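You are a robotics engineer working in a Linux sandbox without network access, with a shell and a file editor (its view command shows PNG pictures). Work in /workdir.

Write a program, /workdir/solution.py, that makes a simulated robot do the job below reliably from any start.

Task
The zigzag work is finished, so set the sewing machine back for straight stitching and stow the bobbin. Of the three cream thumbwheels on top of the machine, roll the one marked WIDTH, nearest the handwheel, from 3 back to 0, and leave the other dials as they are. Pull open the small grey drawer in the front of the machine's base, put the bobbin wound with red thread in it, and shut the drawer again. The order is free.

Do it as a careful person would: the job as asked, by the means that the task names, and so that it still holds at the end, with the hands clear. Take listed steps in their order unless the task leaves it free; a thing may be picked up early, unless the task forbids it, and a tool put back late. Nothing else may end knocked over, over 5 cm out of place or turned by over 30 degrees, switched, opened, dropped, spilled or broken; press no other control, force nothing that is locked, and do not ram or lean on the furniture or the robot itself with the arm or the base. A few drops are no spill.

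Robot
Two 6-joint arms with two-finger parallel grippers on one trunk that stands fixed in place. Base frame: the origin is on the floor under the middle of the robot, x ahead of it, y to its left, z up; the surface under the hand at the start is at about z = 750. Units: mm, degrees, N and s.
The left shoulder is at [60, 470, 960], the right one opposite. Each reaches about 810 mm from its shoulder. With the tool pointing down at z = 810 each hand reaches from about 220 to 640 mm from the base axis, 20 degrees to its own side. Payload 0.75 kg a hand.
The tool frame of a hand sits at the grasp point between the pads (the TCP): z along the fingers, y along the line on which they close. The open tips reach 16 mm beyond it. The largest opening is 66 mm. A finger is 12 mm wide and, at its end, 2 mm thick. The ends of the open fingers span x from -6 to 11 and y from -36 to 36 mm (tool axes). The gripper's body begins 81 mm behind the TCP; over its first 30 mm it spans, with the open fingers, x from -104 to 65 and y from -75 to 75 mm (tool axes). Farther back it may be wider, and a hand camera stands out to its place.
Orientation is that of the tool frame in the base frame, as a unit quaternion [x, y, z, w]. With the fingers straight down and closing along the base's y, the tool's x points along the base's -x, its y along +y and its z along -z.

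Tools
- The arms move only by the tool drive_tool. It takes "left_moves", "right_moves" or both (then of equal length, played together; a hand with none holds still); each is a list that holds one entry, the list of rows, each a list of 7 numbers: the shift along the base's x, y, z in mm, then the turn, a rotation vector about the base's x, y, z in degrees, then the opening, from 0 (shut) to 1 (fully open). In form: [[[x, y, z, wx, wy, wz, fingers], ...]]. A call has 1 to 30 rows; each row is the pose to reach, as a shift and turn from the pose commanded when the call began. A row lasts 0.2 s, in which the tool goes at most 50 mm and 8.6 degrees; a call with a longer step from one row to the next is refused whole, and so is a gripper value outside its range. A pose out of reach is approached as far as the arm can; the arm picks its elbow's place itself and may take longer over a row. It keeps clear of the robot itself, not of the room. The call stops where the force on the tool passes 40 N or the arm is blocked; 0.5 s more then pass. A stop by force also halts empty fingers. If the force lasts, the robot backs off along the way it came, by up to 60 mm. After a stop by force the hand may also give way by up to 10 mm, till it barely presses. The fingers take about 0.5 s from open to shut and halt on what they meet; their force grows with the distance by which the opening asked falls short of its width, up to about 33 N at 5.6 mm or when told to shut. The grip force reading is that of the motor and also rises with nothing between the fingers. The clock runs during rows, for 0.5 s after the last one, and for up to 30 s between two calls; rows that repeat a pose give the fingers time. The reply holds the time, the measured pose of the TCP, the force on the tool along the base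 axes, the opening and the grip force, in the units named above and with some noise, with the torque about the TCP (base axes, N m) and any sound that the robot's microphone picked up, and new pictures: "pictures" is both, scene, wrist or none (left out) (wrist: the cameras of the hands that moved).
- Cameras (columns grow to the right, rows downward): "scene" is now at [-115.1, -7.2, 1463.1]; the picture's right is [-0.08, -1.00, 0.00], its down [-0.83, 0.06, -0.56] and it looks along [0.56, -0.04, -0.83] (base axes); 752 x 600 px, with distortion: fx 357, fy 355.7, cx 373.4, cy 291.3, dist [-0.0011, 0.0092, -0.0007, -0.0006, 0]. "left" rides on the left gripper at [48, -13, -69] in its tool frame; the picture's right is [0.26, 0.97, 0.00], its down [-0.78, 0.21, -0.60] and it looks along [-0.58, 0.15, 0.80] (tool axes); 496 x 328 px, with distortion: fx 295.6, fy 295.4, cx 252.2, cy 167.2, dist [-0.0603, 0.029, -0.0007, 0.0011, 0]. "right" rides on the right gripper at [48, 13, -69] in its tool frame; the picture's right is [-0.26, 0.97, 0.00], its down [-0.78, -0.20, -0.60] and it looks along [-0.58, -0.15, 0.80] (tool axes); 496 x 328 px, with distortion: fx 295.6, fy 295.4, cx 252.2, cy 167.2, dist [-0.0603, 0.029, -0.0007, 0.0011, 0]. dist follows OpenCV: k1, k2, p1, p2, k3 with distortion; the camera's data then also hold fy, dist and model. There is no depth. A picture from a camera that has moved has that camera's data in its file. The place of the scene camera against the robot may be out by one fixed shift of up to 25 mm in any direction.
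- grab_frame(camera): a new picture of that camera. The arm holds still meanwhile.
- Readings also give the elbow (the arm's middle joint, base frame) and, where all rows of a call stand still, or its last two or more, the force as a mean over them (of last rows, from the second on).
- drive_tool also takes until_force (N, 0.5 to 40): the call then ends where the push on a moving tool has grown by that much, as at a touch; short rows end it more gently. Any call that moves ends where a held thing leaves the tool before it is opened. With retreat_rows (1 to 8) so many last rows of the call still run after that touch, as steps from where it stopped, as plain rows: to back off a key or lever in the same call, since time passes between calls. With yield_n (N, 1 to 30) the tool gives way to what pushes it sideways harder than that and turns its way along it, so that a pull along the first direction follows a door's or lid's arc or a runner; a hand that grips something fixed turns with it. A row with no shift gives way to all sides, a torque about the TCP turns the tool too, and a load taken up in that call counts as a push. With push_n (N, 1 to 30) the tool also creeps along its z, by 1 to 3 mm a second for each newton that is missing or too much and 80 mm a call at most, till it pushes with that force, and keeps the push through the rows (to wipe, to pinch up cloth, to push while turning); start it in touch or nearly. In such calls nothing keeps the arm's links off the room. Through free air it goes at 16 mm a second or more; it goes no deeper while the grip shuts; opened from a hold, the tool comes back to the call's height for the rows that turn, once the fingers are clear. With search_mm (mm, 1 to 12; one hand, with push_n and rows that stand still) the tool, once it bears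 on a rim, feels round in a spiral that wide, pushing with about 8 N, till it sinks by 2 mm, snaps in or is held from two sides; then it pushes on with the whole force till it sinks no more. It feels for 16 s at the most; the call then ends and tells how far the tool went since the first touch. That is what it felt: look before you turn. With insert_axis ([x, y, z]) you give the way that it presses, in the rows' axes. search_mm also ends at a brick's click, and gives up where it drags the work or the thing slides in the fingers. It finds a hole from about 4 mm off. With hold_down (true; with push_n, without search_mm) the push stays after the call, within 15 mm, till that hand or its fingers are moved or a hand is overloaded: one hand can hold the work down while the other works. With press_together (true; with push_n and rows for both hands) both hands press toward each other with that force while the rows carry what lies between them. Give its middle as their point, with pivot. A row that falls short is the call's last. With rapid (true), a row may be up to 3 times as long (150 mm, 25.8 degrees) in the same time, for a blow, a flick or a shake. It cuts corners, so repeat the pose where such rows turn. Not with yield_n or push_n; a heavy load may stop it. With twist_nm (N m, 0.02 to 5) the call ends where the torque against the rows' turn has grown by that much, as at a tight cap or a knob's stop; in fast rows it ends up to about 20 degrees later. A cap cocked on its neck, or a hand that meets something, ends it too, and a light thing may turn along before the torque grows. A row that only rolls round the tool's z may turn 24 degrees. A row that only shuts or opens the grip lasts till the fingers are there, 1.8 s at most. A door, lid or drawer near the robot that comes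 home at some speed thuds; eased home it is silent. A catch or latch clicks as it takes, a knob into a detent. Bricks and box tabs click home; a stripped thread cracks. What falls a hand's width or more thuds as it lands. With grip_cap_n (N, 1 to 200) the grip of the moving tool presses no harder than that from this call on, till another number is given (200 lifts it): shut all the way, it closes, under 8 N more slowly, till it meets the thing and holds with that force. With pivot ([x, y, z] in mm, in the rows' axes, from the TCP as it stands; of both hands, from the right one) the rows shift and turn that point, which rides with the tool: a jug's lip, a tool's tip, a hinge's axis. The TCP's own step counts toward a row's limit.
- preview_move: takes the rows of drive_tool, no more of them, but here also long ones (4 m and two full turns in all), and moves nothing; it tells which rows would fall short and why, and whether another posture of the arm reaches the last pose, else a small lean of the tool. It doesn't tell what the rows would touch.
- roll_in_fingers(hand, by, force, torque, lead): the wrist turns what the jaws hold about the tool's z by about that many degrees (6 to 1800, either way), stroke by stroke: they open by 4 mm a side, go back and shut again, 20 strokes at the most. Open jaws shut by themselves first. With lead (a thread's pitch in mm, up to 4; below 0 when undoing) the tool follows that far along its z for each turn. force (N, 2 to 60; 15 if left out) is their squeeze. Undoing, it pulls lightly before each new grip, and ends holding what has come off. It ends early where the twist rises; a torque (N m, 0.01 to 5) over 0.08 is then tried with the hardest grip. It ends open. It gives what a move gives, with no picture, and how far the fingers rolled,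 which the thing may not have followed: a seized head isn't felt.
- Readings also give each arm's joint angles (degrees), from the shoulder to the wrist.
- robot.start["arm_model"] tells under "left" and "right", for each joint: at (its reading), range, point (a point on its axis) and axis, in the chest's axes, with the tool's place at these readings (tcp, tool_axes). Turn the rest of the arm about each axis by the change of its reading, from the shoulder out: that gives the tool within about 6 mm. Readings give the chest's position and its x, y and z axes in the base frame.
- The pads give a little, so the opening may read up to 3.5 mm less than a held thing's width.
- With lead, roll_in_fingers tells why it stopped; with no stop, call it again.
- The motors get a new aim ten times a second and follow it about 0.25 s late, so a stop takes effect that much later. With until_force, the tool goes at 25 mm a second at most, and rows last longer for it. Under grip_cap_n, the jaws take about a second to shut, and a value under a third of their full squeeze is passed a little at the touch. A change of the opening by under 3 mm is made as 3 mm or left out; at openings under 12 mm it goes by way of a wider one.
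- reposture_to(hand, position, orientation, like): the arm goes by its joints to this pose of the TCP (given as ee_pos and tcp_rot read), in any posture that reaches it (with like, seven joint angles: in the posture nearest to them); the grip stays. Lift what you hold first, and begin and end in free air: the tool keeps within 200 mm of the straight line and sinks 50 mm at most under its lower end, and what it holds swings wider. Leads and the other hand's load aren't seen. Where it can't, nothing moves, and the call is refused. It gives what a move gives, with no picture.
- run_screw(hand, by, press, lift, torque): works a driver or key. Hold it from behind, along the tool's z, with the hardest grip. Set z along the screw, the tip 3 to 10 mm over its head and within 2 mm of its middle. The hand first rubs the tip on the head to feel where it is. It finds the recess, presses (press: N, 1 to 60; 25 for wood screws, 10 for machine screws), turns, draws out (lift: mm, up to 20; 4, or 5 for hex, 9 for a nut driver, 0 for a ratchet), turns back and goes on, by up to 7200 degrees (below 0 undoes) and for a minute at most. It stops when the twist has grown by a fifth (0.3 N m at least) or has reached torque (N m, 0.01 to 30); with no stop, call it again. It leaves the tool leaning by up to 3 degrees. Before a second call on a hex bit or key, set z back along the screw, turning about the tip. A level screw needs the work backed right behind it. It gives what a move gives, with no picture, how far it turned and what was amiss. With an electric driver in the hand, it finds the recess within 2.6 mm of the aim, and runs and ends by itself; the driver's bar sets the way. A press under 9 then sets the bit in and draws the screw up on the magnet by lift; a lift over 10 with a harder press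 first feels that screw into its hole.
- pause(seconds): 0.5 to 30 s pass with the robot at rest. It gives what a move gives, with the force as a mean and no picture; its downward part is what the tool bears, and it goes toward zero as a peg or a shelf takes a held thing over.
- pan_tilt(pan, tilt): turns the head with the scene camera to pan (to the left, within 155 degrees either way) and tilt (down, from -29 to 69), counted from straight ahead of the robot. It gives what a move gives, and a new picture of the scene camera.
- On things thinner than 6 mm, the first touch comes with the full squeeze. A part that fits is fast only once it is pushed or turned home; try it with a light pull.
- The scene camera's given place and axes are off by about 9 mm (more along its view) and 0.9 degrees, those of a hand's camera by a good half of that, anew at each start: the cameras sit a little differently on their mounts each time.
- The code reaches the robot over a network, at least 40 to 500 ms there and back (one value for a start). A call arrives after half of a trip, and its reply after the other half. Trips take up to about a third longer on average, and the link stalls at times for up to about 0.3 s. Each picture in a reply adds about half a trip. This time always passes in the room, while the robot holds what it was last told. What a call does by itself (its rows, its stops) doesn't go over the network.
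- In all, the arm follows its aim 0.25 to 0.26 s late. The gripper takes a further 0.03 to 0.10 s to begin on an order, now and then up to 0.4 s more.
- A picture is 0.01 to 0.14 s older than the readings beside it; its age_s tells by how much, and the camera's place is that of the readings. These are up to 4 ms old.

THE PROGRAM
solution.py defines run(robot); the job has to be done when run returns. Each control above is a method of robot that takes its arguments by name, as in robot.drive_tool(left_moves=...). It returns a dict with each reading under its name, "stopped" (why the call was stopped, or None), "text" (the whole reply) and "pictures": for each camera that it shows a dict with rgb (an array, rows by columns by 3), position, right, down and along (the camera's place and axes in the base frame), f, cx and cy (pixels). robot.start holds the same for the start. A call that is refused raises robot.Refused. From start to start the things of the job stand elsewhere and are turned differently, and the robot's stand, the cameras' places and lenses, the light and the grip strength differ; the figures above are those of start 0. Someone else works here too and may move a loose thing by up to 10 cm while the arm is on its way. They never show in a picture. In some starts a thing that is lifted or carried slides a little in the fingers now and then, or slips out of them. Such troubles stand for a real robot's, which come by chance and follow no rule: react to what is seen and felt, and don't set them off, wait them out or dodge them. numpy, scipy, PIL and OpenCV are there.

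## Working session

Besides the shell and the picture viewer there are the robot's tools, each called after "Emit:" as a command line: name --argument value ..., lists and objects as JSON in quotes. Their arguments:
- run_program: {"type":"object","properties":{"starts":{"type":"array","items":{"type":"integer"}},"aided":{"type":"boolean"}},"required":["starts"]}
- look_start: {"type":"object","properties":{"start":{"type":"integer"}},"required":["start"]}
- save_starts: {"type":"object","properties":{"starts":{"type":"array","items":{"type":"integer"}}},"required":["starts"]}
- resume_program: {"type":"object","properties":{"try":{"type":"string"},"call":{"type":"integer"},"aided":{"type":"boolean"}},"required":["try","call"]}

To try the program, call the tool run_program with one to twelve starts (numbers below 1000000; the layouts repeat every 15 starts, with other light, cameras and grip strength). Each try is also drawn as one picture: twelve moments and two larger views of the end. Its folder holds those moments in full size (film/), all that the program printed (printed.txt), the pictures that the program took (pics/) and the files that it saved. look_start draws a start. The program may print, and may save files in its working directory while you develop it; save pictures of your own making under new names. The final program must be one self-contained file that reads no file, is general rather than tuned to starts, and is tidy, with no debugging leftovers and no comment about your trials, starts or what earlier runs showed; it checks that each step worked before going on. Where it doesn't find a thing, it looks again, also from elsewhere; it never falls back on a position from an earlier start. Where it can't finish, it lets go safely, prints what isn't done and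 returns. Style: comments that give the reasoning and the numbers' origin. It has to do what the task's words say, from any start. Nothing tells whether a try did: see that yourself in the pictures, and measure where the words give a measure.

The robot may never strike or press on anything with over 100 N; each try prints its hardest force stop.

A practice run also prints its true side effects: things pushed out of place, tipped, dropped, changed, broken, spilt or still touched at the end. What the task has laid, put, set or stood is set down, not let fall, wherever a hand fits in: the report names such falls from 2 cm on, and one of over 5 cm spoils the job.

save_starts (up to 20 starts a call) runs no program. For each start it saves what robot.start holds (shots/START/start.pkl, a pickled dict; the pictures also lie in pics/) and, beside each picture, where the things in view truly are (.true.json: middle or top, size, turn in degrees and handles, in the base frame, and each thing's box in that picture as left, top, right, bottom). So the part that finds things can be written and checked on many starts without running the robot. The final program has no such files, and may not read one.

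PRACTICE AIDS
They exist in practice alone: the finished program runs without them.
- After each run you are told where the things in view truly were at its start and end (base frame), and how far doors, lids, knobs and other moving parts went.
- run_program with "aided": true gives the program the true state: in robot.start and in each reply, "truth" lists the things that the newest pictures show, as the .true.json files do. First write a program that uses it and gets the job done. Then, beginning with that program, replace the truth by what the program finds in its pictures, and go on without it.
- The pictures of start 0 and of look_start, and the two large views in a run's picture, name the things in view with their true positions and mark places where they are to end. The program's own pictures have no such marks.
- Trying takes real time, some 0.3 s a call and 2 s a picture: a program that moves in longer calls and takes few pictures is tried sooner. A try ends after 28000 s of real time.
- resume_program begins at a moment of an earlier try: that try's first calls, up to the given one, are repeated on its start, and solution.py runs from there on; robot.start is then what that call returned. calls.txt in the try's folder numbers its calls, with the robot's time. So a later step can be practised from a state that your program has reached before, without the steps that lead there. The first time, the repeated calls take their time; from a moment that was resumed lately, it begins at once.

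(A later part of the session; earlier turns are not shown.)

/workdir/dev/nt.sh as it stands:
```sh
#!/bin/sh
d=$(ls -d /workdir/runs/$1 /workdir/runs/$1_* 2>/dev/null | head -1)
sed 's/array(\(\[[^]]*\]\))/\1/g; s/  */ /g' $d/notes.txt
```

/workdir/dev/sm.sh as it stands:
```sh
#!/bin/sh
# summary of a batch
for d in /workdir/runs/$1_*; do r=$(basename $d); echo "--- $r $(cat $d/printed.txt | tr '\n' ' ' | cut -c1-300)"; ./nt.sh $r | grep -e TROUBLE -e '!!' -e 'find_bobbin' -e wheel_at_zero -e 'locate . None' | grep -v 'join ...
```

Emit:
run_program --starts '[200,201,202,203,204,205,206,207,208,209,210,211]'

```text
start 200: the program ran to its end; ended at 246 s after 98 calls; force stops 0; side effects: none; picture: runs/022_start200/film.png
truly, at the start (base frame, mm): stitch width dial middle [459.0, -93.0, 1020.0], turned to 43.8 degrees (shut 0.0, open 88.0); accessory drawer middle [466.0, 25.0, 778.0], slid to 0.0 (shut 0.0, open 95.0); bobbin middle [469.0, 392.0, 756.0], turned 59.0 degrees; thread take-up lever middle [441.0, 151.0, 1022.0], slid to 0.0 (shut 0.0, open 34.0); thread tension dial middle [458.0, 105.0, 1020.0], turned to 41.1 degrees (shut 0.0, open 110.0); needle position dial middle [458.0, 18.0, 1020.0], turned to 24.0 degrees (shut 0.0, open 48.0); spool cap middle [528.0, -2.0, 1042.0], turned -91.0 degrees; carrying handle middle [541.0, 8.0, 1040.0], turned to -0.0 degrees (shut 0.0, open 90.0); spool pin middle [528.0, -23.0, 1042.0], turned to -0.0 degrees (shut 0.0, open 80.0); stitch length dial middle [431.0, -90.0, 984.0], turned to 100.0 degrees (shut 0.0, open 200.0); thread spool middle [528.0, -34.0, 1041.0], turned -180.0 degrees; handwheel middle [504.0, -203.0, 987.0], turned to -0.0 degrees (shut 0.0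, open 360.0); winder spindle middle [494.0, -112.0, 1054.0], turned to 0.0 degrees (shut 0.0, open 360.0); reverse lever middle [432.0, -73.0, 910.0], slid to -0.0 (shut 0.0, open 20.0); sewing pedal middle [449.0, -400.0, 787.0], turned to -0.0 degrees (shut 0.0, open 12.0); sewing machine middle [500.0, 0.0, 902.0], turned -90.0 degrees
truly, at the end (base frame, mm): stitch width dial middle [459.0, -93.0, 1020.0], turned to -0.0 degrees (shut 0.0, open 88.0); accessory drawer middle [466.0, 25.0, 778.0], slid to 0.0 (shut 0.0, open 95.0); handwheel middle [505.0, -203.0, 987.0], turned to -0.0 degrees (shut 0.0, open 360.0); sewing pedal middle [449.0, -400.0, 787.0], turned to -0.0 degrees (shut 0.0, open 12.0); winder spindle middle [494.0, -112.0, 1054.0], turned to 0.0 degrees (shut 0.0, open 360.0); thread tension dial middle [458.0, 105.0, 1020.0], turned to 41.1 degrees (shut 0.0, open 110.0); foot control middle [450.0, -400.0, 763.0], turned -90.0 degrees; stitch length dial middle [431.0, -90.0, 984.0], turned to 100.0 degrees (shut 0.0, open 200.0); felt pen middle [289.0, 650.0, 756.0], turned -90.0 degrees; power switch middle [486.0, -196.0, 855.0], slid to -0.0 (shut 0.0, open 9.0); stitch selector dial middle [431.0, -121.0, 904.0], turned to 60.0 degrees (shut 0.0, open 180.0); pen cap middle [228.0, 650.0, 757.0], turned -90.0 degrees
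truly, parts that move: stitch width dial turns from 0 (shut) to 88 (open) degrees: 43.8 at the start, 0 to 43.8 on the way, -0 at the end; accessory drawer slides from 0 (shut) to 95 (open) mm: 0 at the start, 0 to 86.1 on the way, 0 at the end; thread take-up lever slides from 0 (shut) to 34 (open) mm: 0 at the start, 0 to 0.1 on the way, 0.1 at the end; thread tension dial turns from 0 (shut) to 110 (open) degrees: 41.1 at the start, 41.1 to 41.1 on the way, 41.1 at the end; needle position dial turns from 0 (shut) to 48 (open) degrees: 24 at the start, 24 to 24 on the way, 24 at the end; carrying handle turns from 0 (shut) to 90 (open) degrees: -0 at the start, -0 to -0 on the way, -0 at the end; spool pin turns from 0 (shut) to 80 (open) degrees: -0 at the start, -0 to -0 on the way, -0 at the end; stitch length dial turns from 0 (shut) to 200 (open) degrees: 100 at the start, 100 to 100 on the way, 100 at the end

start 201: the program ran to its end; ended at 221 s after 100 calls; force stops 0; side effects: none; picture: runs/022_start201/film.png
truly, at the start (base frame, mm): stitch width dial middle [459.0, -93.0, 1020.0], turned to 43.8 degrees (shut 0.0, open 88.0); accessory drawer middle [466.0, 25.0, 778.0], slid to 0.0 (shut 0.0, open 95.0); bobbin middle [465.0, 388.0, 756.0], turned -131.0 degrees; thread take-up lever middle [441.0, 151.0, 1022.0], slid to 0.0 (shut 0.0, open 34.0); thread tension dial middle [458.0, 105.0, 1020.0], turned to 41.1 degrees (shut 0.0, open 110.0); needle position dial middle [458.0, 18.0, 1020.0], turned to 24.0 degrees (shut 0.0, open 48.0); spool cap middle [528.0, -2.0, 1042.0], turned -91.0 degrees; carrying handle middle [541.0, 8.0, 1040.0], turned to -0.0 degrees (shut 0.0, open 90.0); spool pin middle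 [528.0, -23.0, 1042.0], turned to -0.0 degrees (shut 0.0, open 80.0); thread spool middle [528.0, -34.0, 1041.0], turned -180.0 degrees; stitch length dial middle [431.0, -90.0, 984.0], turned to 100.0 degrees (shut 0.0, open 200.0); handwheel middle [504.0, -203.0, 987.0], turned to -0.0 degrees (shut 0.0, open 360.0); winder spindle middle [494.0, -112.0, 1054.0], turned to 0.0 degrees (shut 0.0, open 360.0); sewing pedal middle [449.0, -400.0, 787.0], turned to -0.0 degrees (shut 0.0, open 12.0); reverse lever middle [432.0, -73.0, 910.0], slid to -0.0 (shut 0.0, open 20.0); bobbin cover middle [440.0, 141.0, 822.0], slid to 0.0 (shut 0.0, open 32.0)
truly, at the end (base frame, mm): stitch width dial middle [459.0, -92.0, 1020.0], turned to -0.0 degrees (shut 0.0, open 88.0); accessory drawer middle [466.0, 25.0, 778.0], slid to 0.0 (shut 0.0, open 95.0); handwheel middle [504.0, -202.0, 987.0], turned to -0.0 degrees (shut 0.0, open 360.0); sewing pedal middle [449.0, -400.0, 787.0], turned to -0.0 degrees (shut 0.0, open 12.0); winder spindle middle [494.0, -112.0, 1054.0], turned to 0.0 degrees (shut 0.0, open 360.0); thread tension dial middle [458.0, 105.0, 1020.0], turned to 41.1 degrees (shut 0.0, open 110.0); foot control middle [450.0, -400.0, 763.0], turned -90.0 degrees; stitch length dial middle [431.0, -90.0, 984.0], turned to 100.0 degrees (shut 0.0, open 200.0); felt pen middle [289.0, 650.0, 756.0], turned -90.0 degrees; power switch middle [485.0, -196.0, 855.0], slid to -0.0 (shut 0.0, open 9.0); pen cap middle [228.0, 650.0, 757.0], turned -90.0 degrees; stitch selector dial middle [431.0, -121.0, 904.0], turned to 60.0 degrees (shut 0.0, open 180.0)
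truly, parts that move: stitch width dial turns from 0 (shut) to 88 (open) degrees: 43.8 at the start, 0 to 43.8 on the way, -0 at the end; accessory drawer slides from 0 (shut) to 95 (open) mm: 0 at the start, 0 to 88 on the way, 0 at the end; thread take-up lever slides from 0 (shut) to 34 (open) mm: 0 at the start, 0 to 0.1 on the way, 0.1 at the end; thread tension dial turns from 0 (shut) to 110 (open) degrees: 41.1 at the start, 41.1 to 41.1 on the way, 41.1 at the end; needle position dial turns from 0 (shut) to 48 (open) degrees: 24 at the start, 24 to 24 on the way, 24 at the end; carrying handle turns from 0 (shut) to 90 (open) degrees: -0 at the start, -0 to -0 on the way, -0 at the end; spool pin turns from 0 (shut) to 80 (open) degrees: -0 at the start, -0 to -0 on the way, -0 at the end; stitch length dial turns from 0 (shut) to 200 (open) degrees: 100 at the start, 100 to 100 on the way, 100 at the end

start 202: the program ran to its end; ended at 197 s after 94 calls; force stops 0; side effects: none; picture: runs/022_start202/film.png
truly, at the start (base frame, mm): stitch width dial middle [409.0, -93.0, 1020.0], turned to 43.8 degrees (shut 0.0, open 88.0); accessory drawer middle [416.0, 25.0, 778.0], slid to 0.0 (shut 0.0, open 95.0); bobbin middle [405.0, 396.0, 756.0], turned 180.0 degrees; handwheel middle [454.0, -203.0, 987.0], turned to 0.0 degrees (shut 0.0, open 360.0); sewing pedal middle [399.0, -400.0, 787.0], turned to -0.0 degrees (shut 0.0, open 12.0); winder spindle middle [444.0, -112.0, 1054.0], turned to 0.0 degrees (shut 0.0, open 360.0); thread tension dial middle [408.0, 105.0, 1020.0], turned to 41.1 degrees (shut 0.0, open 110.0); foot control middle [400.0, -400.0, 763.0], turned -90.0 degrees; stitch length dial middle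 [381.0, -90.0, 984.0], turned to 100.0 degrees (shut 0.0, open 200.0); power switch middle [435.0, -196.0, 855.0], slid to -0.0 (shut 0.0, open 9.0); stitch selector dial middle [381.0, -121.0, 904.0], turned to 60.0 degrees (shut 0.0, open 180.0); felt pen middle [239.0, 650.0, 756.0], turned -90.0 degrees
truly, at the end (base frame, mm): stitch width dial middle [409.0, -93.0, 1020.0], turned to -0.0 degrees (shut 0.0, open 88.0); accessory drawer middle [416.0, 25.0, 778.0], slid to 0.0 (shut 0.0, open 95.0); handwheel middle [455.0, -203.0, 987.0], turned to 0.0 degrees (shut 0.0, open 360.0); sewing pedal middle [399.0, -400.0, 787.0], turned to -0.0 degrees (shut 0.0, open 12.0); winder spindle middle [444.0, -112.0, 1054.0], turned to 0.0 degrees (shut 0.0, open 360.0); thread tension dial middle [408.0, 105.0, 1020.0], turned to 41.1 degrees (shut 0.0, open 110.0); foot control middle [400.0, -400.0, 763.0], turned -90.0 degrees; stitch length dial middle [381.0, -90.0, 984.0], turned to 100.0 degrees (shut 0.0, open 200.0); power switch middle [436.0, -196.0, 855.0], slid to -0.0 (shut 0.0, open 9.0); stitch selector dial middle [381.0, -121.0, 904.0], turned to 60.0 degrees (shut 0.0, open 180.0); felt pen middle [239.0, 650.0, 756.0], turned -90.0 degrees
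truly, parts that move: stitch width dial turns from 0 (shut) to 88 (open) degrees: 43.8 at the start, 0 to 43.8 on the way, -0 at the end; accessory drawer slides from 0 (shut) to 95 (open) mm: 0 at the start, 0 to 89.8 on the way, 0 at the end; handwheel turns from 0 (shut) to 360 (open) degrees: 0 at the start, 0 to 0 on the way, 0 at the end; sewing pedal turns from 0 (shut) to 12 (open) degrees: -0 at the start, -0 to -0 on the way, -0 at the end; winder spindle turns from 0 (shut) to 360 (open) degrees: 0 at the start, 0 to 0 on the way, 0 at the end; thread tension dial turns from 0 (shut) to 110 (open) degrees: 41.1 at the start, 41.1 to 41.1 on the way, 41.1 at the end; stitch length dial turns from 0 (shut) to 200 (open) degrees: 100 at the start, 100 to 100 on the way, 100 at the end; power switch slides from 0 (shut) to 9 (open) mm: -0 at the start, -0 to -0 on the way, -0 at the end

start 203: the program ran to its end; ended at 244 s after 106 calls; force stops 0; side effects: none; picture: runs/022_start203/film.png
truly, at the start (base frame, mm): stitch width dial middle [458.0, -193.0, 1020.0], turned to 43.8 degrees (shut 0.0, open 88.0); accessory drawer middle [466.0, -75.0, 778.0], slid to 0.0 (shut 0.0, open 95.0); bobbin middle [453.0, 279.0, 756.0], turned -11.0 degrees; needle position dial middle [458.0, -82.0, 1020.0], turned to 24.0 degrees (shut 0.0, open 48.0); stitch length dial middle [431.0, -190.0, 984.0], turned to 100.0 degrees (shut 0.0, open 200.0); winder spindle middle [493.0, -212.0, 1054.0], turned to 0.0 degrees (shut 0.0, open 360.0); thread tension dial middle [458.0, 5.0, 1020.0], turned to 41.1 degrees (shut 0.0, open 110.0); spool pin middle [528.0, -123.0, 1042.0], turned to -0.0 degrees (shut 0.0, open 80.0); thread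 spool middle [528.0, -134.0, 1041.0], turned -180.0 degrees; spool cap middle [528.0, -103.0, 1042.0], turned -91.0 degrees; carrying handle middle [541.0, -93.0, 1040.0], turned to -0.0 degrees (shut 0.0, open 90.0); reverse lever middle [432.0, -173.0, 910.0], slid to -0.0 (shut 0.0, open 20.0); stitch selector dial middle [431.0, -221.0, 904.0], turned to 60.0 degrees (shut 0.0, open 180.0); handwheel middle [504.0, -303.0, 987.0], turned to -0.0 degrees (shut 0.0, open 360.0); sewing machine middle [500.0, -100.0, 902.0], turned -90.0 degrees; felt pen middle [289.0, 550.0, 756.0], turned -90.0 degrees
truly, at the end (base frame, mm): stitch width dial middle [459.0, -193.0, 1020.0], turned to -0.0 degrees (shut 0.0, open 88.0); accessory drawer middle [466.0, -75.0, 778.0], slid to 0.0 (shut 0.0, open 95.0); bobbin middle [477.0, -97.0, 776.0], turned -12.0 degrees; handwheel middle [504.0, -303.0, 987.0], turned to 0.0 degrees (shut 0.0, open 360.0); winder spindle middle [494.0, -212.0, 1054.0], turned to -0.0 degrees (shut 0.0, open 360.0); stitch length dial middle [431.0, -190.0, 984.0], turned to 100.0 degrees (shut 0.0, open 200.0); stitch selector dial middle [431.0, -221.0, 904.0], turned to 60.0 degrees (shut 0.0, open 180.0); sewing pedal middle [449.0, -500.0, 787.0], turned to -0.0 degrees (shut 0.0, open 12.0); reverse lever middle [432.0, -173.0, 910.0], slid to -0.0 (shut 0.0, open 20.0); felt pen middle [289.0, 550.0, 756.0], turned -90.0 degrees; thread spool middle [528.0, -134.0, 1041.0], turned -180.0 degrees; pen cap middle [228.0, 550.0, 757.0], turned -90.0 degrees; foot control middle [450.0, -500.0, 763.0], turned -90.0 degrees; spool pin middle [528.0, -123.0, 1042.0], turned to -0.0 degrees (shut 0.0, open 80.0); needle position dial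 middle [458.0, -82.0, 1020.0], turned to 24.0 degrees (shut 0.0, open 48.0); spool cap middle [528.0, -103.0, 1042.0], turned -114.0 degrees
truly, parts that move: stitch width dial turns from 0 (shut) to 88 (open) degrees: 43.8 at the start, 0 to 43.8 on the way, -0 at the end; accessory drawer slides from 0 (shut) to 95 (open) mm: 0 at the start, 0 to 89 on the way, 0 at the end; needle position dial turns from 0 (shut) to 48 (open) degrees: 24 at the start, 24 to 24 on the way, 24 at the end; stitch length dial turns from 0 (shut) to 200 (open) degrees: 100 at the start, 100 to 100 on the way, 100 at the end; winder spindle turns from 0 (shut) to 360 (open) degrees: 0 at the start, 0 to 0 on the way, -0 at the end; thread tension dial turns from 0 (shut) to 110 (open) degrees: 41.1 at the start, 41.1 to 41.1 on the way, 41.1 at the end; spool pin turns from 0 (shut) to 80 (open) degrees: -0 at the start, -0 to -0 on the way, -0 at the end; carrying handle turns from 0 (shut) to 90 (open) degrees: -0 at the start, -0 to -0 on the way, -0 at the end

start 204: the program ran to its end; ended at 232 s after 97 calls; force stops 0; side effects: none; picture: runs/022_start204/film.png
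truly, at the start (base frame, mm): stitch width dial middle [459.0, -93.0, 1020.0], turned to 43.8 degrees (shut 0.0, open 88.0); accessory drawer middle [466.0, 25.0, 778.0], slid to 0.0 (shut 0.0, open 95.0); bobbin middle [464.0, 364.0, 756.0], turned -95.0 degrees; thread take-up lever middle [441.0, 151.0, 1022.0], slid to 0.0 (shut 0.0, open 34.0); thread tension dial middle [458.0, 105.0, 1020.0], turned to 41.1 degrees (shut 0.0, open 110.0); needle position dial middle [458.0, 18.0, 1020.0], turned to 24.0 degrees (shut 0.0, open 48.0); spool cap middle [528.0, -2.0, 1042.0], turned -91.0 degrees; carrying handle middle [541.0, 8.0, 1040.0], turned to -0.0 degrees (shut 0.0, open 90.0); spool pin middle [528.0, -23.0, 1042.0], turned to -0.0 degrees (shut 0.0, open 80.0); stitch length dial middle [431.0, -90.0, 984.0], turned to 100.0 degrees (shut 0.0, open 200.0); thread spool middle [528.0, -34.0, 1041.0], turned -180.0 degrees; handwheel middle [504.0, -203.0, 987.0], turned to -0.0 degrees (shut 0.0, open 360.0); winder spindle middle [494.0, -112.0, 1054.0], turned to 0.0 degrees (shut 0.0, open 360.0); reverse lever middle [432.0, -73.0, 910.0], slid to -0.0 (shut 0.0, open 20.0); sewing pedal middle [449.0, -400.0, 787.0], turned to -0.0 degrees (shut 0.0, open 12.0); sewing machine middle [500.0, 0.0, 902.0], turned -90.0 degrees
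truly, at the end (base frame, mm): stitch width dial middle [459.0, -92.0, 1020.0], turned to -0.0 degrees (shut 0.0, open 88.0); accessory drawer middle [466.0, 25.0, 778.0], slid to -0.0 (shut 0.0, open 95.0); handwheel middle [504.0, -202.0, 987.0], turned to 0.0 degrees (shut 0.0, open 360.0); sewing pedal middle [449.0, -400.0, 787.0], turned to -0.0 degrees (shut 0.0, open 12.0); winder spindle middle [494.0, -112.0, 1054.0], turned to 0.0 degrees (shut 0.0, open 360.0); thread tension dial middle [458.0, 105.0, 1020.0], turned to 41.1 degrees (shut 0.0, open 110.0); foot control middle [450.0, -400.0, 763.0], turned -90.0 degrees; stitch length dial middle [431.0, -90.0, 984.0], turned to 100.0 degrees (shut 0.0, open 200.0); felt pen middle [289.0, 650.0, 756.0], turned -90.0 degrees; stitch selector dial middle [431.0, -121.0, 904.0], turned to 60.0 degrees (shut 0.0, open 180.0)
truly, parts that move: stitch width dial turns from 0 (shut) to 88 (open) degrees: 43.8 at the start, 0 to 43.8 on the way, -0 at the end; accessory drawer slides from 0 (shut) to 95 (open) mm: 0 at the start, 0 to 90 on the way, -0 at the end; thread take-up lever slides from 0 (shut) to 34 (open) mm: 0 at the start, 0 to 0.1 on the way, 0.1 at the end; thread tension dial turns from 0 (shut) to 110 (open) degrees: 41.1 at the start, 41.1 to 41.1 on the way, 41.1 at the end; needle position dial turns from 0 (shut) to 48 (open) degrees: 24 at the start, 24 to 24 on the way, 24 at the end; carrying handle turns from 0 (shut) to 90 (open) degrees: -0 at the start, -0 to -0 on the way, -0 at the end; spool pin turns from 0 (shut) to 80 (open) degrees: -0 at the start, -0 to -0 on the way, -0 at the end; stitch length dial turns from 0 (shut) to 200 (open) degrees: 100 at the start, 100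 to 100 on the way, 100 at the end

start 205: the program ran to its end; ended at 223 s after 98 calls; force stops 0; side effects: none; picture: runs/022_start205/film.png
truly, at the start (base frame, mm): stitch width dial middle [459.0, -93.0, 1020.0], turned to 43.8 degrees (shut 0.0, open 88.0); accessory drawer middle [466.0, 25.0, 778.0], slid to 0.0 (shut 0.0, open 95.0); bobbin middle [450.0, 307.0, 756.0], turned 165.0 degrees; handwheel middle [504.0, -203.0, 987.0], turned to -0.0 degrees (shut 0.0, open 360.0); sewing pedal middle [449.0, -400.0, 787.0], turned to -0.0 degrees (shut 0.0, open 12.0); winder spindle middle [494.0, -112.0, 1054.0], turned to 0.0 degrees (shut 0.0, open 360.0); thread tension dial middle [458.0, 105.0, 1020.0], turned to 41.1 degrees (shut 0.0, open 110.0); foot control middle [450.0, -400.0, 763.0], turned -90.0 degrees; stitch length dial middle [431.0, -90.0, 984.0], turned to 100.0 degrees (shut 0.0, open 200.0); felt pen middle [289.0, 650.0, 756.0], turned -90.0 degrees; pen cap middle [228.0, 650.0, 757.0], turned -90.0 degrees; power switch middle [485.0, -196.0, 855.0], slid to -0.0 (shut 0.0, open 9.0)
truly, at the end (base frame, mm): stitch width dial middle [459.0, -92.0, 1020.0], turned to -0.0 degrees (shut 0.0, open 88.0); accessory drawer middle [466.0, 25.0, 778.0], slid to 0.0 (shut 0.0, open 95.0); handwheel middle [504.0, -203.0, 987.0], turned to 0.0 degrees (shut 0.0, open 360.0); sewing pedal middle [449.0, -400.0, 787.0], turned to -0.0 degrees (shut 0.0, open 12.0); winder spindle middle [494.0, -112.0, 1054.0], turned to 0.0 degrees (shut 0.0, open 360.0); thread tension dial middle [458.0, 105.0, 1020.0], turned to 41.1 degrees (shut 0.0, open 110.0); foot control middle [450.0, -400.0, 763.0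], turned -90.0 degrees; stitch length dial middle [431.0, -90.0, 984.0], turned to 100.0 degrees (shut 0.0, open 200.0); felt pen middle [289.0, 650.0, 756.0], turned -90.0 degrees; power switch middle [485.0, -196.0, 855.0], slid to -0.0 (shut 0.0, open 9.0); pen cap middle [228.0, 650.0, 757.0], turned -90.0 degrees; stitch selector dial middle [431.0, -121.0, 904.0], turned to 60.0 degrees (shut 0.0, open 180.0)
truly, parts that move: stitch width dial turns from 0 (shut) to 88 (open) degrees: 43.8 at the start, 0 to 43.8 on the way, -0 at the end; accessory drawer slides from 0 (shut) to 95 (open) mm: 0 at the start, 0 to 86.3 on the way, 0 at the end; handwheel turns from 0 (shut) to 360 (open) degrees: -0 at the start, -0 to -0 on the way, 0 at the end; sewing pedal turns from 0 (shut) to 12 (open) degrees: -0 at the start, -0 to -0 on the way, -0 at the end; winder spindle turns from 0 (shut) to 360 (open) degrees: 0 at the start, 0 to 0 on the way, 0 at the end; thread tension dial turns from 0 (shut) to 110 (open) degrees: 41.1 at the start, 41.1 to 41.1 on the way, 41.1 at the end; stitch length dial turns from 0 (shut) to 200 (open) degrees: 100 at the start, 100 to 100 on the way, 100 at the end; power switch slides from 0 (shut) to 9 (open) mm: -0 at the start, -0 to -0 on the way, -0 at the end

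start 206: the program ran to its end; ended at 204 s after 96 calls; force stops 0; side effects: none; picture: runs/022_start206/film.png
truly, at the start (base frame, mm): stitch width dial middle [459.0, -93.0, 1020.0], turned to 43.8 degrees (shut 0.0, open 88.0); accessory drawer middle [466.0, 25.0, 778.0], slid to 0.0 (shut 0.0, open 95.0); bobbin middle [466.0, 289.0, 756.0], turned -120.0 degrees; thread take-up lever middle [441.0, 151.0, 1022.0], slid to 0.0 (shut 0.0, open 34.0); thread tension dial middle [458.0, 105.0, 1020.0], turned to 41.1 degrees (shut 0.0, open 110.0); needle position dial middle [458.0, 18.0, 1020.0], turned to 24.0 degrees (shut 0.0, open 48.0); spool cap middle [528.0, -2.0, 1042.0], turned -91.0 degrees; carrying handle middle [541.0, 8.0, 1040.0], turned to -0.0 degrees (shut 0.0, open 90.0); spool pin middle [528.0, -23.0, 1042.0], turned to -0.0 degrees (shut 0.0, open 80.0); stitch length dial middle [431.0, -90.0, 984.0], turned to 100.0 degrees (shut 0.0, open 200.0); thread spool middle [528.0, -34.0, 1041.0], turned -180.0 degrees; handwheel middle [504.0, -203.0, 987.0], turned to 0.0 degrees (shut 0.0, open 360.0); winder spindle middle [494.0, -112.0, 1054.0], turned to 0.0 degrees (shut 0.0, open 360.0); sewing pedal middle [449.0, -400.0, 787.0], turned to -0.0 degrees (shut 0.0, open 12.0); reverse lever middle [432.0, -73.0, 910.0], slid to -0.0 (shut 0.0, open 20.0); sewing machine middle [500.0, 0.0, 902.0], turned -90.0 degrees
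truly, at the end (base frame, mm): stitch width dial middle [459.0, -92.0, 1020.0], turned to 0.0 degrees (shut 0.0, open 88.0); accessory drawer middle [466.0, 25.0, 778.0], slid to 0.0 (shut 0.0, open 95.0); handwheel middle [504.0, -202.0, 987.0], turned to 0.0 degrees (shut 0.0, open 360.0); sewing pedal middle [449.0, -400.0, 787.0], turned to -0.0 degrees (shut 0.0, open 12.0); winder spindle middle [494.0, -112.0, 1054.0], turned to 0.0 degrees (shut 0.0, open 360.0); thread tension dial middle [458.0, 105.0, 1020.0], turned to 41.1 degrees (shut 0.0, open 110.0); foot control middle [450.0, -400.0, 763.0], turned -90.0 degrees; stitch length dial middle [431.0, -90.0, 984.0], turned to 100.0 degrees (shut 0.0, open 200.0); felt pen middle [289.0, 650.0, 756.0], turned -90.0 degrees; stitch selector dial middle [431.0, -121.0, 904.0], turned to 60.0 degrees (shut 0.0, open 180.0); pen cap middle [228.0, 650.0, 757.0], turned -90.0 degrees
truly, parts that move: stitch width dial turns from 0 (shut) to 88 (open) degrees: 43.8 at the start, 0 to 43.8 on the way, 0 at the end; accessory drawer slides from 0 (shut) to 95 (open) mm: 0 at the start, 0 to 87.6 on the way, 0 at the end; thread take-up lever slides from 0 (shut) to 34 (open) mm: 0 at the start, 0 to 0.1 on the way, 0.1 at the end; thread tension dial turns from 0 (shut) to 110 (open) degrees: 41.1 at the start, 41.1 to 41.1 on the way, 41.1 at the end; needle position dial turns from 0 (shut) to 48 (open) degrees: 24 at the start, 24 to 24 on the way, 24 at the end; carrying handle turns from 0 (shut) to 90 (open) degrees: -0 at the start, -0 to -0 on the way, -0 at the end; spool pin turns from 0 (shut) to 80 (open) degrees: -0 at the start, -0 to -0 on the way, -0 at the end; stitch length dial turns from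 0 (shut) to 200 (open) degrees: 100 at the start, 100 to 100 on the way, 100 at the end

start 207: the program ran to its end; ended at 208 s after 97 calls; force stops 0; side effects: none; picture: runs/022_start207/film.png
truly, at the start (base frame, mm): stitch width dial middle [409.0, -93.0, 1020.0], turned to 43.8 degrees (shut 0.0, open 88.0); accessory drawer middle [416.0, 25.0, 778.0], slid to 0.0 (shut 0.0, open 95.0); bobbin middle [405.0, 356.0, 756.0], turned 93.0 degrees; handwheel middle [454.0, -203.0, 987.0], turned to 0.0 degrees (shut 0.0, open 360.0); sewing pedal middle [399.0, -400.0, 787.0], turned to -0.0 degrees (shut 0.0, open 12.0); winder spindle middle [444.0, -112.0, 1054.0], turned to 0.0 degrees (shut 0.0, open 360.0); thread tension dial middle [408.0, 105.0, 1020.0], turned to 41.1 degrees (shut 0.0, open 110.0); foot control middle [400.0, -400.0, 763.0], turned -90.0 degrees; stitch length dial middle [381.0, -90.0, 984.0], turned to 100.0 degrees (shut 0.0, open 200.0); power switch middle [435.0, -196.0, 855.0], slid to -0.0 (shut 0.0, open 9.0); stitch selector dial middle [381.0, -121.0, 904.0], turned to 60.0 degrees (shut 0.0, open 180.0); felt pen middle [239.0, 650.0, 756.0], turned -90.0 degrees
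truly, at the end (base frame, mm): stitch width dial middle [409.0, -92.0, 1020.0], turned to -0.0 degrees (shut 0.0, open 88.0); accessory drawer middle [416.0, 25.0, 778.0], slid to -0.0 (shut 0.0, open 95.0); handwheel middle [454.0, -202.0, 987.0], turned to 0.0 degrees (shut 0.0, open 360.0); sewing pedal middle [399.0, -400.0, 787.0], turned to -0.0 degrees (shut 0.0, open 12.0); winder spindle middle [444.0, -112.0, 1054.0], turned to -0.0 degrees (shut 0.0, open 360.0); thread tension dial middle [408.0, 105.0, 1020.0], turned to 41.1 degrees (shut 0.0, open 110.0); foot control middle [400.0, -400.0, 763.0], turned -90.0 degrees; stitch length dial middle [381.0, -90.0, 984.0], turned to 100.0 degrees (shut 0.0, open 200.0); power switch middle [435.0, -195.0, 855.0], slid to -0.0 (shut 0.0, open 9.0); stitch selector dial middle [381.0, -121.0, 904.0], turned to 60.0 degrees (shut 0.0, open 180.0); felt pen middle [239.0, 650.0, 756.0], turned -90.0 degrees
truly, parts that move: stitch width dial turns from 0 (shut) to 88 (open) degrees: 43.8 at the start, 0 to 43.8 on the way, -0 at the end; accessory drawer slides from 0 (shut) to 95 (open) mm: 0 at the start, 0 to 86.9 on the way, -0 at the end; handwheel turns from 0 (shut) to 360 (open) degrees: 0 at the start, 0 to 0 on the way, 0 at the end; sewing pedal turns from 0 (shut) to 12 (open) degrees: -0 at the start, -0 to -0 on the way, -0 at the end; winder spindle turns from 0 (shut) to 360 (open) degrees: 0 at the start, 0 to 0 on the way, -0 at the end; thread tension dial turns from 0 (shut) to 110 (open) degrees: 41.1 at the start, 41.1 to 41.1 on the way, 41.1 at the end; stitch length dial turns from 0 (shut) to 200 (open) degrees: 100 at the start, 100 to 100 on the way, 100 at the end; power switch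 slides from 0 (shut) to 9 (open) mm: -0 at the start, -0 to -0 on the way, -0 at the end

start 208: the program ran to its end; ended at 226 s after 97 calls; force stops 0; side effects: none; picture: runs/022_start208/film.png
truly, at the start (base frame, mm): stitch width dial middle [459.0, -93.0, 1020.0], turned to 43.8 degrees (shut 0.0, open 88.0); accessory drawer middle [466.0, 25.0, 778.0], slid to 0.0 (shut 0.0, open 95.0); bobbin middle [437.0, 276.0, 756.0], turned 109.0 degrees; handwheel middle [504.0, -203.0, 987.0], turned to -0.0 degrees (shut 0.0, open 360.0); sewing pedal middle [449.0, -400.0, 787.0], turned to -0.0 degrees (shut 0.0, open 12.0); thread tension dial middle [458.0, 105.0, 1020.0], turned to 41.1 degrees (shut 0.0, open 110.0); winder spindle middle [494.0, -112.0, 1054.0], turned to 0.0 degrees (shut 0.0, open 360.0); foot control middle [450.0, -400.0, 763.0], turned -90.0 degrees; felt pen middle [289.0, 650.0, 756.0], turned -90.0 degrees; stitch length dial middle [431.0, -90.0, 984.0], turned to 100.0 degrees (shut 0.0, open 200.0); pen cap middle [228.0, 650.0, 757.0], turned -90.0 degrees
truly, at the end (base frame, mm): stitch width dial middle [459.0, -92.0, 1020.0], turned to -0.0 degrees (shut 0.0, open 88.0); accessory drawer middle [466.0, 25.0, 778.0], slid to 0.0 (shut 0.0, open 95.0); handwheel middle [504.0, -202.0, 987.0], turned to 0.0 degrees (shut 0.0, open 360.0); sewing pedal middle [449.0, -400.0, 787.0], turned to -0.0 degrees (shut 0.0, open 12.0); winder spindle middle [494.0, -112.0, 1054.0], turned to 0.0 degrees (shut 0.0, open 360.0); thread tension dial middle [458.0, 105.0, 1020.0], turned to 41.1 degrees (shut 0.0, open 110.0); foot control middle [450.0, -400.0, 763.0], turned -90.0 degrees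; stitch length dial middle [431.0, -90.0, 984.0], turned to 100.0 degrees (shut 0.0, open 200.0); felt pen middle [289.0, 650.0, 756.0], turned -90.0 degrees; power switch middle [485.0, -196.0, 855.0], slid to -0.0 (shut 0.0, open 9.0); pen cap middle [228.0, 650.0, 757.0], turned -90.0 degrees
truly, parts that move: stitch width dial turns from 0 (shut) to 88 (open) degrees: 43.8 at the start, 0 to 43.8 on the way, -0 at the end; accessory drawer slides from 0 (shut) to 95 (open) mm: 0 at the start, 0 to 91 on the way, 0 at the end; handwheel turns from 0 (shut) to 360 (open) degrees: -0 at the start, -0 to -0 on the way, 0 at the end; sewing pedal turns from 0 (shut) to 12 (open) degrees: -0 at the start, -0 to -0 on the way, -0 at the end; thread tension dial turns from 0 (shut) to 110 (open) degrees: 41.1 at the start, 41.1 to 41.1 on the way, 41.1 at the end; winder spindle turns from 0 (shut) to 360 (open) degrees: 0 at the start, 0 to 0 on the way, 0 at the end; stitch length dial turns from 0 (shut) to 200 (open) degrees: 100 at the start, 100 to 100 on the way, 100 at the end; needle position dial turns from 0 (shut) to 48 (open) degrees: 24 at the start, 24 to 24 on the way, 24 at the end

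start 209: the program ran to its end; ended at 228 s after 94 calls; force stops 0; side effects: none; picture: runs/022_start209/film.png
truly, at the start (base frame, mm): stitch width dial middle [409.0, -43.0, 1020.0], turned to 43.8 degrees (shut 0.0, open 88.0); accessory drawer middle [416.0, 75.0, 778.0], slid to 0.0 (shut 0.0, open 95.0); bobbin middle [391.0, 367.0, 756.0], turned -128.0 degrees; thread take-up lever middle [391.0, 201.0, 1022.0], slid to 0.0 (shut 0.0, open 34.0); thread tension dial middle [408.0, 155.0, 1020.0], turned to 41.1 degrees (shut 0.0, open 110.0); needle position dial middle [408.0, 68.0, 1020.0], turned to 24.0 degrees (shut 0.0, open 48.0); spool cap middle [478.0, 48.0, 1042.0], turned -91.0 degrees; carrying handle middle [491.0, 58.0, 1040.0], turned to -0.0 degrees (shut 0.0, open 90.0); spool pin middle [478.0, 27.0, 1042.0], turned to -0.0 degrees (shut 0.0, open 80.0); thread spool middle [478.0, 16.0, 1041.0], turned -180.0 degrees; stitch length dial middle [381.0, -40.0, 984.0], turned to 100.0 degrees (shut 0.0, open 200.0); winder spindle middle [444.0, -62.0, 1054.0], turned to 0.0 degrees (shut 0.0, open 360.0); reverse lever middle [382.0, -23.0, 910.0], slid to -0.0 (shut 0.0, open 20.0); presser foot middle [450.0, 191.0, 855.0], slid to 8.0 (shut 0.0, open 9.0); sewing machine middle [450.0, 50.0, 902.0], turned -90.0 degrees; handwheel middle [454.0, -153.0, 987.0], turned to -0.0 degrees (shut 0.0, open 360.0)
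truly, at the end (base frame, mm): stitch width dial middle [409.0, -42.0, 1020.0], turned to -0.0 degrees (shut 0.0, open 88.0); accessory drawer middle [416.0, 75.0, 778.0], slid to 0.0 (shut 0.0, open 95.0); thread tension dial middle [408.0, 155.0, 1020.0], turned to 41.1 degrees (shut 0.0, open 110.0); handwheel middle [454.0, -152.0, 987.0], turned to 0.0 degrees (shut 0.0, open 360.0); sewing pedal middle [399.0, -350.0, 787.0], turned to -0.0 degrees (shut 0.0, open 12.0); foot control middle [400.0, -350.0, 763.0], turned -90.0 degrees; presser foot middle [450.0, 191.0, 855.0], slid to 8.0 (shut 0.0, open 9.0); needle position dial middle [408.0, 68.0, 1020.0], turned to 24.0 degrees (shut 0.0, open 48.0); winder spindle middle [444.0, -62.0, 1054.0], turned to -0.0 degrees (shut 0.0, open 360.0); bobbin cover middle [390.0, 191.0, 822.0], slid to 0.0 (shut 0.0, open 32.0)
truly, parts that move: stitch width dial turns from 0 (shut) to 88 (open) degrees: 43.8 at the start, 0 to 43.8 on the way, -0 at the end; accessory drawer slides from 0 (shut) to 95 (open) mm: 0 at the start, 0 to 86.2 on the way, 0 at the end; thread take-up lever slides from 0 (shut) to 34 (open) mm: 0 at the start, 0 to 0.1 on the way, 0.1 at the end; thread tension dial turns from 0 (shut) to 110 (open) degrees: 41.1 at the start, 41.1 to 41.1 on the way, 41.1 at the end; needle position dial turns from 0 (shut) to 48 (open) degrees: 24 at the start, 24 to 24 on the way, 24 at the end; carrying handle turns from 0 (shut) to 90 (open) degrees: -0 at the start, -0 to -0 on the way, -0 at the end; spool pin turns from 0 (shut) to 80 (open) degrees: -0 at the start, -0 to -0 on the way, -0 at the end; stitch length dial turns from 0 (shut) to 200 (open) degrees: 100 at the start, 100 to 100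 on the way, 100 at the end

start 210: the program ran to its end; ended at 202 s after 96 calls; force stops 0; side effects: none; picture: runs/022_start210/film.png
truly, at the start (base frame, mm): stitch width dial middle [409.0, -93.0, 1020.0], turned to 43.8 degrees (shut 0.0, open 88.0); accessory drawer middle [416.0, 25.0, 778.0], slid to 0.0 (shut 0.0, open 95.0); bobbin middle [399.0, 322.0, 756.0], turned 144.0 degrees; handwheel middle [454.0, -203.0, 987.0], turned to -0.0 degrees (shut 0.0, open 360.0); sewing pedal middle [399.0, -400.0, 787.0], turned to -0.0 degrees (shut 0.0, open 12.0); winder spindle middle [444.0, -112.0, 1054.0], turned to 0.0 degrees (shut 0.0, open 360.0); thread tension dial middle [408.0, 105.0, 1020.0], turned to 41.1 degrees (shut 0.0, open 110.0); foot control middle [400.0, -400.0, 763.0], turned -90.0 degrees; stitch length dial middle [381.0, -90.0, 984.0], turned to 100.0 degrees (shut 0.0, open 200.0); power switch middle [435.0, -196.0, 855.0], slid to -0.0 (shut 0.0, open 9.0); stitch selector dial middle [381.0, -121.0, 904.0], turned to 60.0 degrees (shut 0.0, open 180.0); felt pen middle [239.0, 650.0, 756.0], turned -90.0 degrees
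truly, at the end (base frame, mm): stitch width dial middle [409.0, -92.0, 1020.0], turned to -0.0 degrees (shut 0.0, open 88.0); accessory drawer middle [416.0, 25.0, 778.0], slid to 0.0 (shut 0.0, open 95.0); handwheel middle [455.0, -203.0, 987.0], turned to -0.0 degrees (shut 0.0, open 360.0); sewing pedal middle [399.0, -400.0, 787.0], turned to -0.0 degrees (shut 0.0, open 12.0); winder spindle middle [444.0, -112.0, 1054.0], turned to 0.0 degrees (shut 0.0, open 360.0); thread tension dial middle [408.0, 105.0, 1020.0], turned to 41.1 degrees (shut 0.0, open 110.0); foot control middle [400.0, -400.0, 763.0], turned -90.0 degrees; stitch length dial middle [381.0, -90.0, 984.0], turned to 100.0 degrees (shut 0.0, open 200.0); power switch middle [435.0, -196.0, 855.0], slid to -0.0 (shut 0.0, open 9.0); stitch selector dial middle [381.0, -121.0, 904.0], turned to 60.0 degrees (shut 0.0, open 180.0); felt pen middle [239.0, 650.0, 756.0], turned -90.0 degrees
truly, parts that move: stitch width dial turns from 0 (shut) to 88 (open) degrees: 43.8 at the start, 0 to 43.8 on the way, -0 at the end; accessory drawer slides from 0 (shut) to 95 (open) mm: 0 at the start, 0 to 84.4 on the way, 0 at the end; handwheel turns from 0 (shut) to 360 (open) degrees: -0 at the start, -0 to -0 on the way, -0 at the end; sewing pedal turns from 0 (shut) to 12 (open) degrees: -0 at the start, -0 to -0 on the way, -0 at the end; winder spindle turns from 0 (shut) to 360 (open) degrees: 0 at the start, 0 to 0 on the way, 0 at the end; thread tension dial turns from 0 (shut) to 110 (open) degrees: 41.1 at the start, 41.1 to 41.1 on the way, 41.1 at the end; stitch length dial turns from 0 (shut) to 200 (open) degrees: 100 at the start, 100 to 100 on the way, 100 at the end; power switch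 slides from 0 (shut) to 9 (open) mm: -0 at the start, -0 to -0 on the way, -0 at the end

start 211: the program ran to its end; ended at 195 s after 94 calls; force stops 0; side effects: none; picture: runs/022_start211/film.png
truly, at the start (base frame, mm): stitch width dial middle [459.0, -93.0, 1020.0], turned to 43.8 degrees (shut 0.0, open 88.0); accessory drawer middle [466.0, 25.0, 778.0], slid to 0.0 (shut 0.0, open 95.0); bobbin middle [435.0, 315.0, 756.0], turned 24.0 degrees; handwheel middle [504.0, -203.0, 987.0], turned to 0.0 degrees (shut 0.0, open 360.0); sewing pedal middle [449.0, -400.0, 787.0], turned to -0.0 degrees (shut 0.0, open 12.0); winder spindle middle [494.0, -112.0, 1054.0], turned to 0.0 degrees (shut 0.0, open 360.0); thread tension dial middle [458.0, 105.0, 1020.0], turned to 41.1 degrees (shut 0.0, open 110.0); foot control middle [450.0, -400.0, 763.0], turned -90.0 degrees; stitch length dial middle [431.0, -90.0, 984.0], turned to 100.0 degrees (shut 0.0, open 200.0); felt pen middle [289.0, 650.0, 756.0], turned -90.0 degrees; pen cap middle [228.0, 650.0, 757.0], turned -90.0 degrees; stitch selector dial middle [431.0, -121.0, 904.0], turned to 60.0 degrees (shut 0.0, open 180.0)
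truly, at the end (base frame, mm): stitch width dial middle [459.0, -92.0, 1020.0], turned to -0.0 degrees (shut 0.0, open 88.0); accessory drawer middle [466.0, 25.0, 778.0], slid to 0.0 (shut 0.0, open 95.0); handwheel middle [505.0, -203.0, 987.0], turned to 0.0 degrees (shut 0.0, open 360.0); sewing pedal middle [449.0, -400.0, 787.0], turned to -0.0 degrees (shut 0.0, open 12.0); winder spindle middle [494.0, -112.0, 1054.0], turned to -0.0 degrees (shut 0.0, open 360.0); thread tension dial middle [458.0, 105.0, 1020.0], turned to 41.1 degrees (shut 0.0, open 110.0); foot control middle [450.0, -400.0, 763.0], turned -90.0 degrees; stitch length dial middle [431.0, -90.0, 984.0], turned to 100.0 degrees (shut 0.0, open 200.0); felt pen middle [289.0, 650.0, 756.0], turned -90.0 degrees; pen cap middle [228.0, 650.0, 757.0], turned -90.0 degrees; stitch selector dial middle [431.0, -121.0, 904.0], turned to 60.0 degrees (shut 0.0, open 180.0)
truly, parts that move: stitch width dial turns from 0 (shut) to 88 (open) degrees: 43.8 at the start, 0 to 43.8 on the way, -0 at the end; accessory drawer slides from 0 (shut) to 95 (open) mm: 0 at the start, 0 to 89.2 on the way, 0 at the end; handwheel turns from 0 (shut) to 360 (open) degrees: 0 at the start, 0 to 0 on the way, 0 at the end; sewing pedal turns from 0 (shut) to 12 (open) degrees: -0 at the start, -0 to -0 on the way, -0 at the end; winder spindle turns from 0 (shut) to 360 (open) degrees: 0 at the start, 0 to 0 on the way, -0 at the end; thread tension dial turns from 0 (shut) to 110 (open) degrees: 41.1 at the start, 41.1 to 41.1 on the way, 41.1 at the end; stitch length dial turns from 0 (shut) to 200 (open) degrees: 100 at the start, 100 to 100 on the way, 100 at the end; stitch selector dial turns from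 0 (shut) to 180 (open) degrees: 60 at the start, 60 to 60 on the way, 60 at the end
```

```bash
cd /workdir/dev; ./sm.sh 022 | cut -c1-140 | awk '/^---/{printf "\n%s ", $0; next}{printf "| %s", $0}' | sed 's/find_bobbin/fb/g; s/wheel_at_zero/w/g; s/  */ /g' | cut -c1-330; echo; python3 - <<'E'
import pickle,glob
for run in ('021_start23','021_start14','021_start0','021_start1','020_start23','019_start8'):
    L=pickle.load(open(f'/workdir/runs/{run}/log.pkl','rb'))
    out=[];last=None
    for i,(n,kw,r) in enumerate(L):
        for t in r.get('truth') or []:
            if t['name']=='spool cap' and (t['yaw'],t['tilt'])!=last: last=(t['yaw'],t['tilt']); out.append('%d/%ds:%s,%s'%(i,r['t'],*last))
    print(run,' '.join(out))
print([t for t in L[0][2]['truth'] if t['name']=='spool cap'])
E
```

```text
--- 022_start200 | 25 fb [-27.8 392.2 0. ] head score 0.40 | 48 fb [-33.6 390.9 0. ] hand True) score 0.37 | 74 fb [60.7 1.5 0. ] drawer score 0.90 
--- 022_start201 | 24 fb [-32.5 388.2 0. ] head score 0.41 | 50 fb [-31.2 380.7 0. ] hand True) score 0.36 | 76 fb [61.8 4.2 0. ] drawer score 1.01 
--- 022_start202 | 23 fb [-45.8 399.2 0. ] head score 0.39 | 46 fb [-41.8 399.8 0. ] hand True) score 0.36 | 72 fb [66.7 -8.1 0. ] drawer score 1.10 
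--- 022_start203 | 23 fb [-45.2 379. 0. ] head score 0.27 | 53 fb [-41.5 379. 0. ] hand True) score 0.30 | 82 fb [ 65.1 -26.7 0. ] drawer score 0.91 
--- 022_start204 | 23 fb [-36.6 367. 0. ] head score 0.26 | 48 fb [-39.5 358. 0. ] hand True) score 0.37 | 75 fb [61.2 4.6 0. ] drawer score 0.97 | 88 !! ['heard: thud'] None
--- 022_start205 | 24 fb [-51. 308.8 0. ] head score 0.25 | 46 fb [-48.5 315.1 0. ] hand True) score 0.38 | 75 fb [ 66. -12.4 0. ] drawer score 0.93 
--- 022_start206 | 25 fb [-33.3 290. 0. ] head score 0.39 | 48 fb [-40.8 282.5 0. ] hand True) score 0.36 | 74 fb [56.9 6.8 0. ] drawer score 0.88 
--- 022_start207 | 24 fb [-44.7 357.2 0. ] head score 0.32 | 49 fb [-48.2 350.2 0. ] hand True) score 0.31 | 75 fb [64.3 4.3 0. ] drawer score 0.92 
--- 022_start208 | 22 fb [-62.3 277.1 0. ] head score 0.25 | 46 fb [-60.3 274.6 0. ] hand True) score 0.40 | 73 fb [68.5 0. 0. ] drawer score 1.08 
--- 022_start209 | 24 fb [-60.5 318.9 0. ] head score 0.29 | 48 fb [-57.5 317.4 0. ] hand True) score 0.34 | 72 fb [60.1 -1.2 0. ] drawer score 0.93 
--- 022_start210 | 24 fb [-50.8 322.7 0. ] head score 0.26 | 51 fb [-52. 322.7 0. ] hand True) score 0.32 | 75 fb [65. 2.1 0. ] drawer score 1.02 
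--- 022_start211 | 23 fb [-62.2 315.8 0. ] head score 0.40 | 47 fb [-63.7 312.8 0. ] hand True) score 0.32 | 72 fb [61.8 4.3 0. ] drawer score 1.12 

021_start23 0/0s:-91.0,90 14/31s:-89.0,90 15/37s:-86.0,90 36/86s:-88.0,90 37/92s:-101.0,90 38/94s:-103.0,90 102/277s:-101.0,90 103/283s:-85.0,90 146/396s:-86.0,90 147/402s:-98.0,90 148/403s:-96.0,90 149/406s:-99.0,90 180/490s:-101.0,90 202/555s:-97.0,90 203/562s:-88.0,90 204/564s:-89.0,90
021_start14 0/0s:-91.0,90 17/34s:-87.0,90 38/75s:-88.0,90 39/80s:-96.0,90 40/82s:-99.0,90 89/190s:-98.0,90 90/195s:-96.0,90 91/201s:-98.0,90 92/203s:-97.0,90 153/336s:-98.0,90 154/341s:-104.0,90 155/343s:-105.0,90 199/436s:-102.0,90
021_start0 2/7s:-91.0,90 11/22s:-90.0,90 12/28s:-85.0,90 13/30s:-86.0,90 33/72s:-87.0,90 34/78s:-95.0,90 35/79s:-100.0,90 36/81s:-102.0,90 97/231s:-105.0,90 98/237s:-106.0,90 99/239s:-104.0,90 140/336s:-105.0,90 141/341s:-108.0,90 142/343s:-107.0,90 187/450s:-108.0,90 188/455s:-110.0,90
021_start1 2/7s:-91.0,90 11/22s:-88.0,90 12/28s:-71.0,90 13/30s:-72.0,90 33/73s:-73.0,90 34/78s:-81.0,90 90/215s:-84.0,90 91/221s:-95.0,90 92/227s:-104.0,90 93/229s:-102.0,90 133/324s:-103.0,90 134/329s:-109.0,90 135/331s:-108.0,90 184/445s:-111.0,90 185/451s:-119.0,90 186/457s:-120.0,90 187/459s:-119.0,90 227/558s:-120.0,90 228/563s:-125.0,90 229/565s:-127.0,90 274/664s:-129.0,90 275/671s:-126.0,90 276/677s:-125.0,90 277/679s:-126.0,90
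020_start23 0/0s:-91.0,90 16/35s:-88.0,90 17/41s:-73.0,90 39/93s:-75.0,90 40/98s:-84.0,90 41/100s:-85.0,90 102/275s:-74.0,90 103/281s:-69.0,90 162/445s:-71.0,90 163/450s:-83.0,90 164/453s:-92.0,90 234/643s:-93.0,90 253/698s:-80.0,90 254/704s:-76.0,90 255/707s:-77.0,90
019_start8 0/0s:-91.0,90 12/22s:-89.0,90 13/27s:-77.0,90 36/71s:-84.0,90 37/73s:-87.0,90 67/137s:-88.0,90 92/196s:-91.0,90 93/202s:-89.0,90 94/207s:-87.0,90 138/303s:-86.0,90 139/308s:-94.0,90 140/310s:-97.0,90 192/424s:-100.0,90 193/430s:-101.0,90 194/436s:-99.0,90
[{'name': 'spool cap', 'centre': [528.0, -102.0, 1042.0], 'size': [43.0, 43.0, 13.0], 'yaw': -91.0, 'tilt': 90, 'foot_top_z': [1020.0, 1063.0]}]
```

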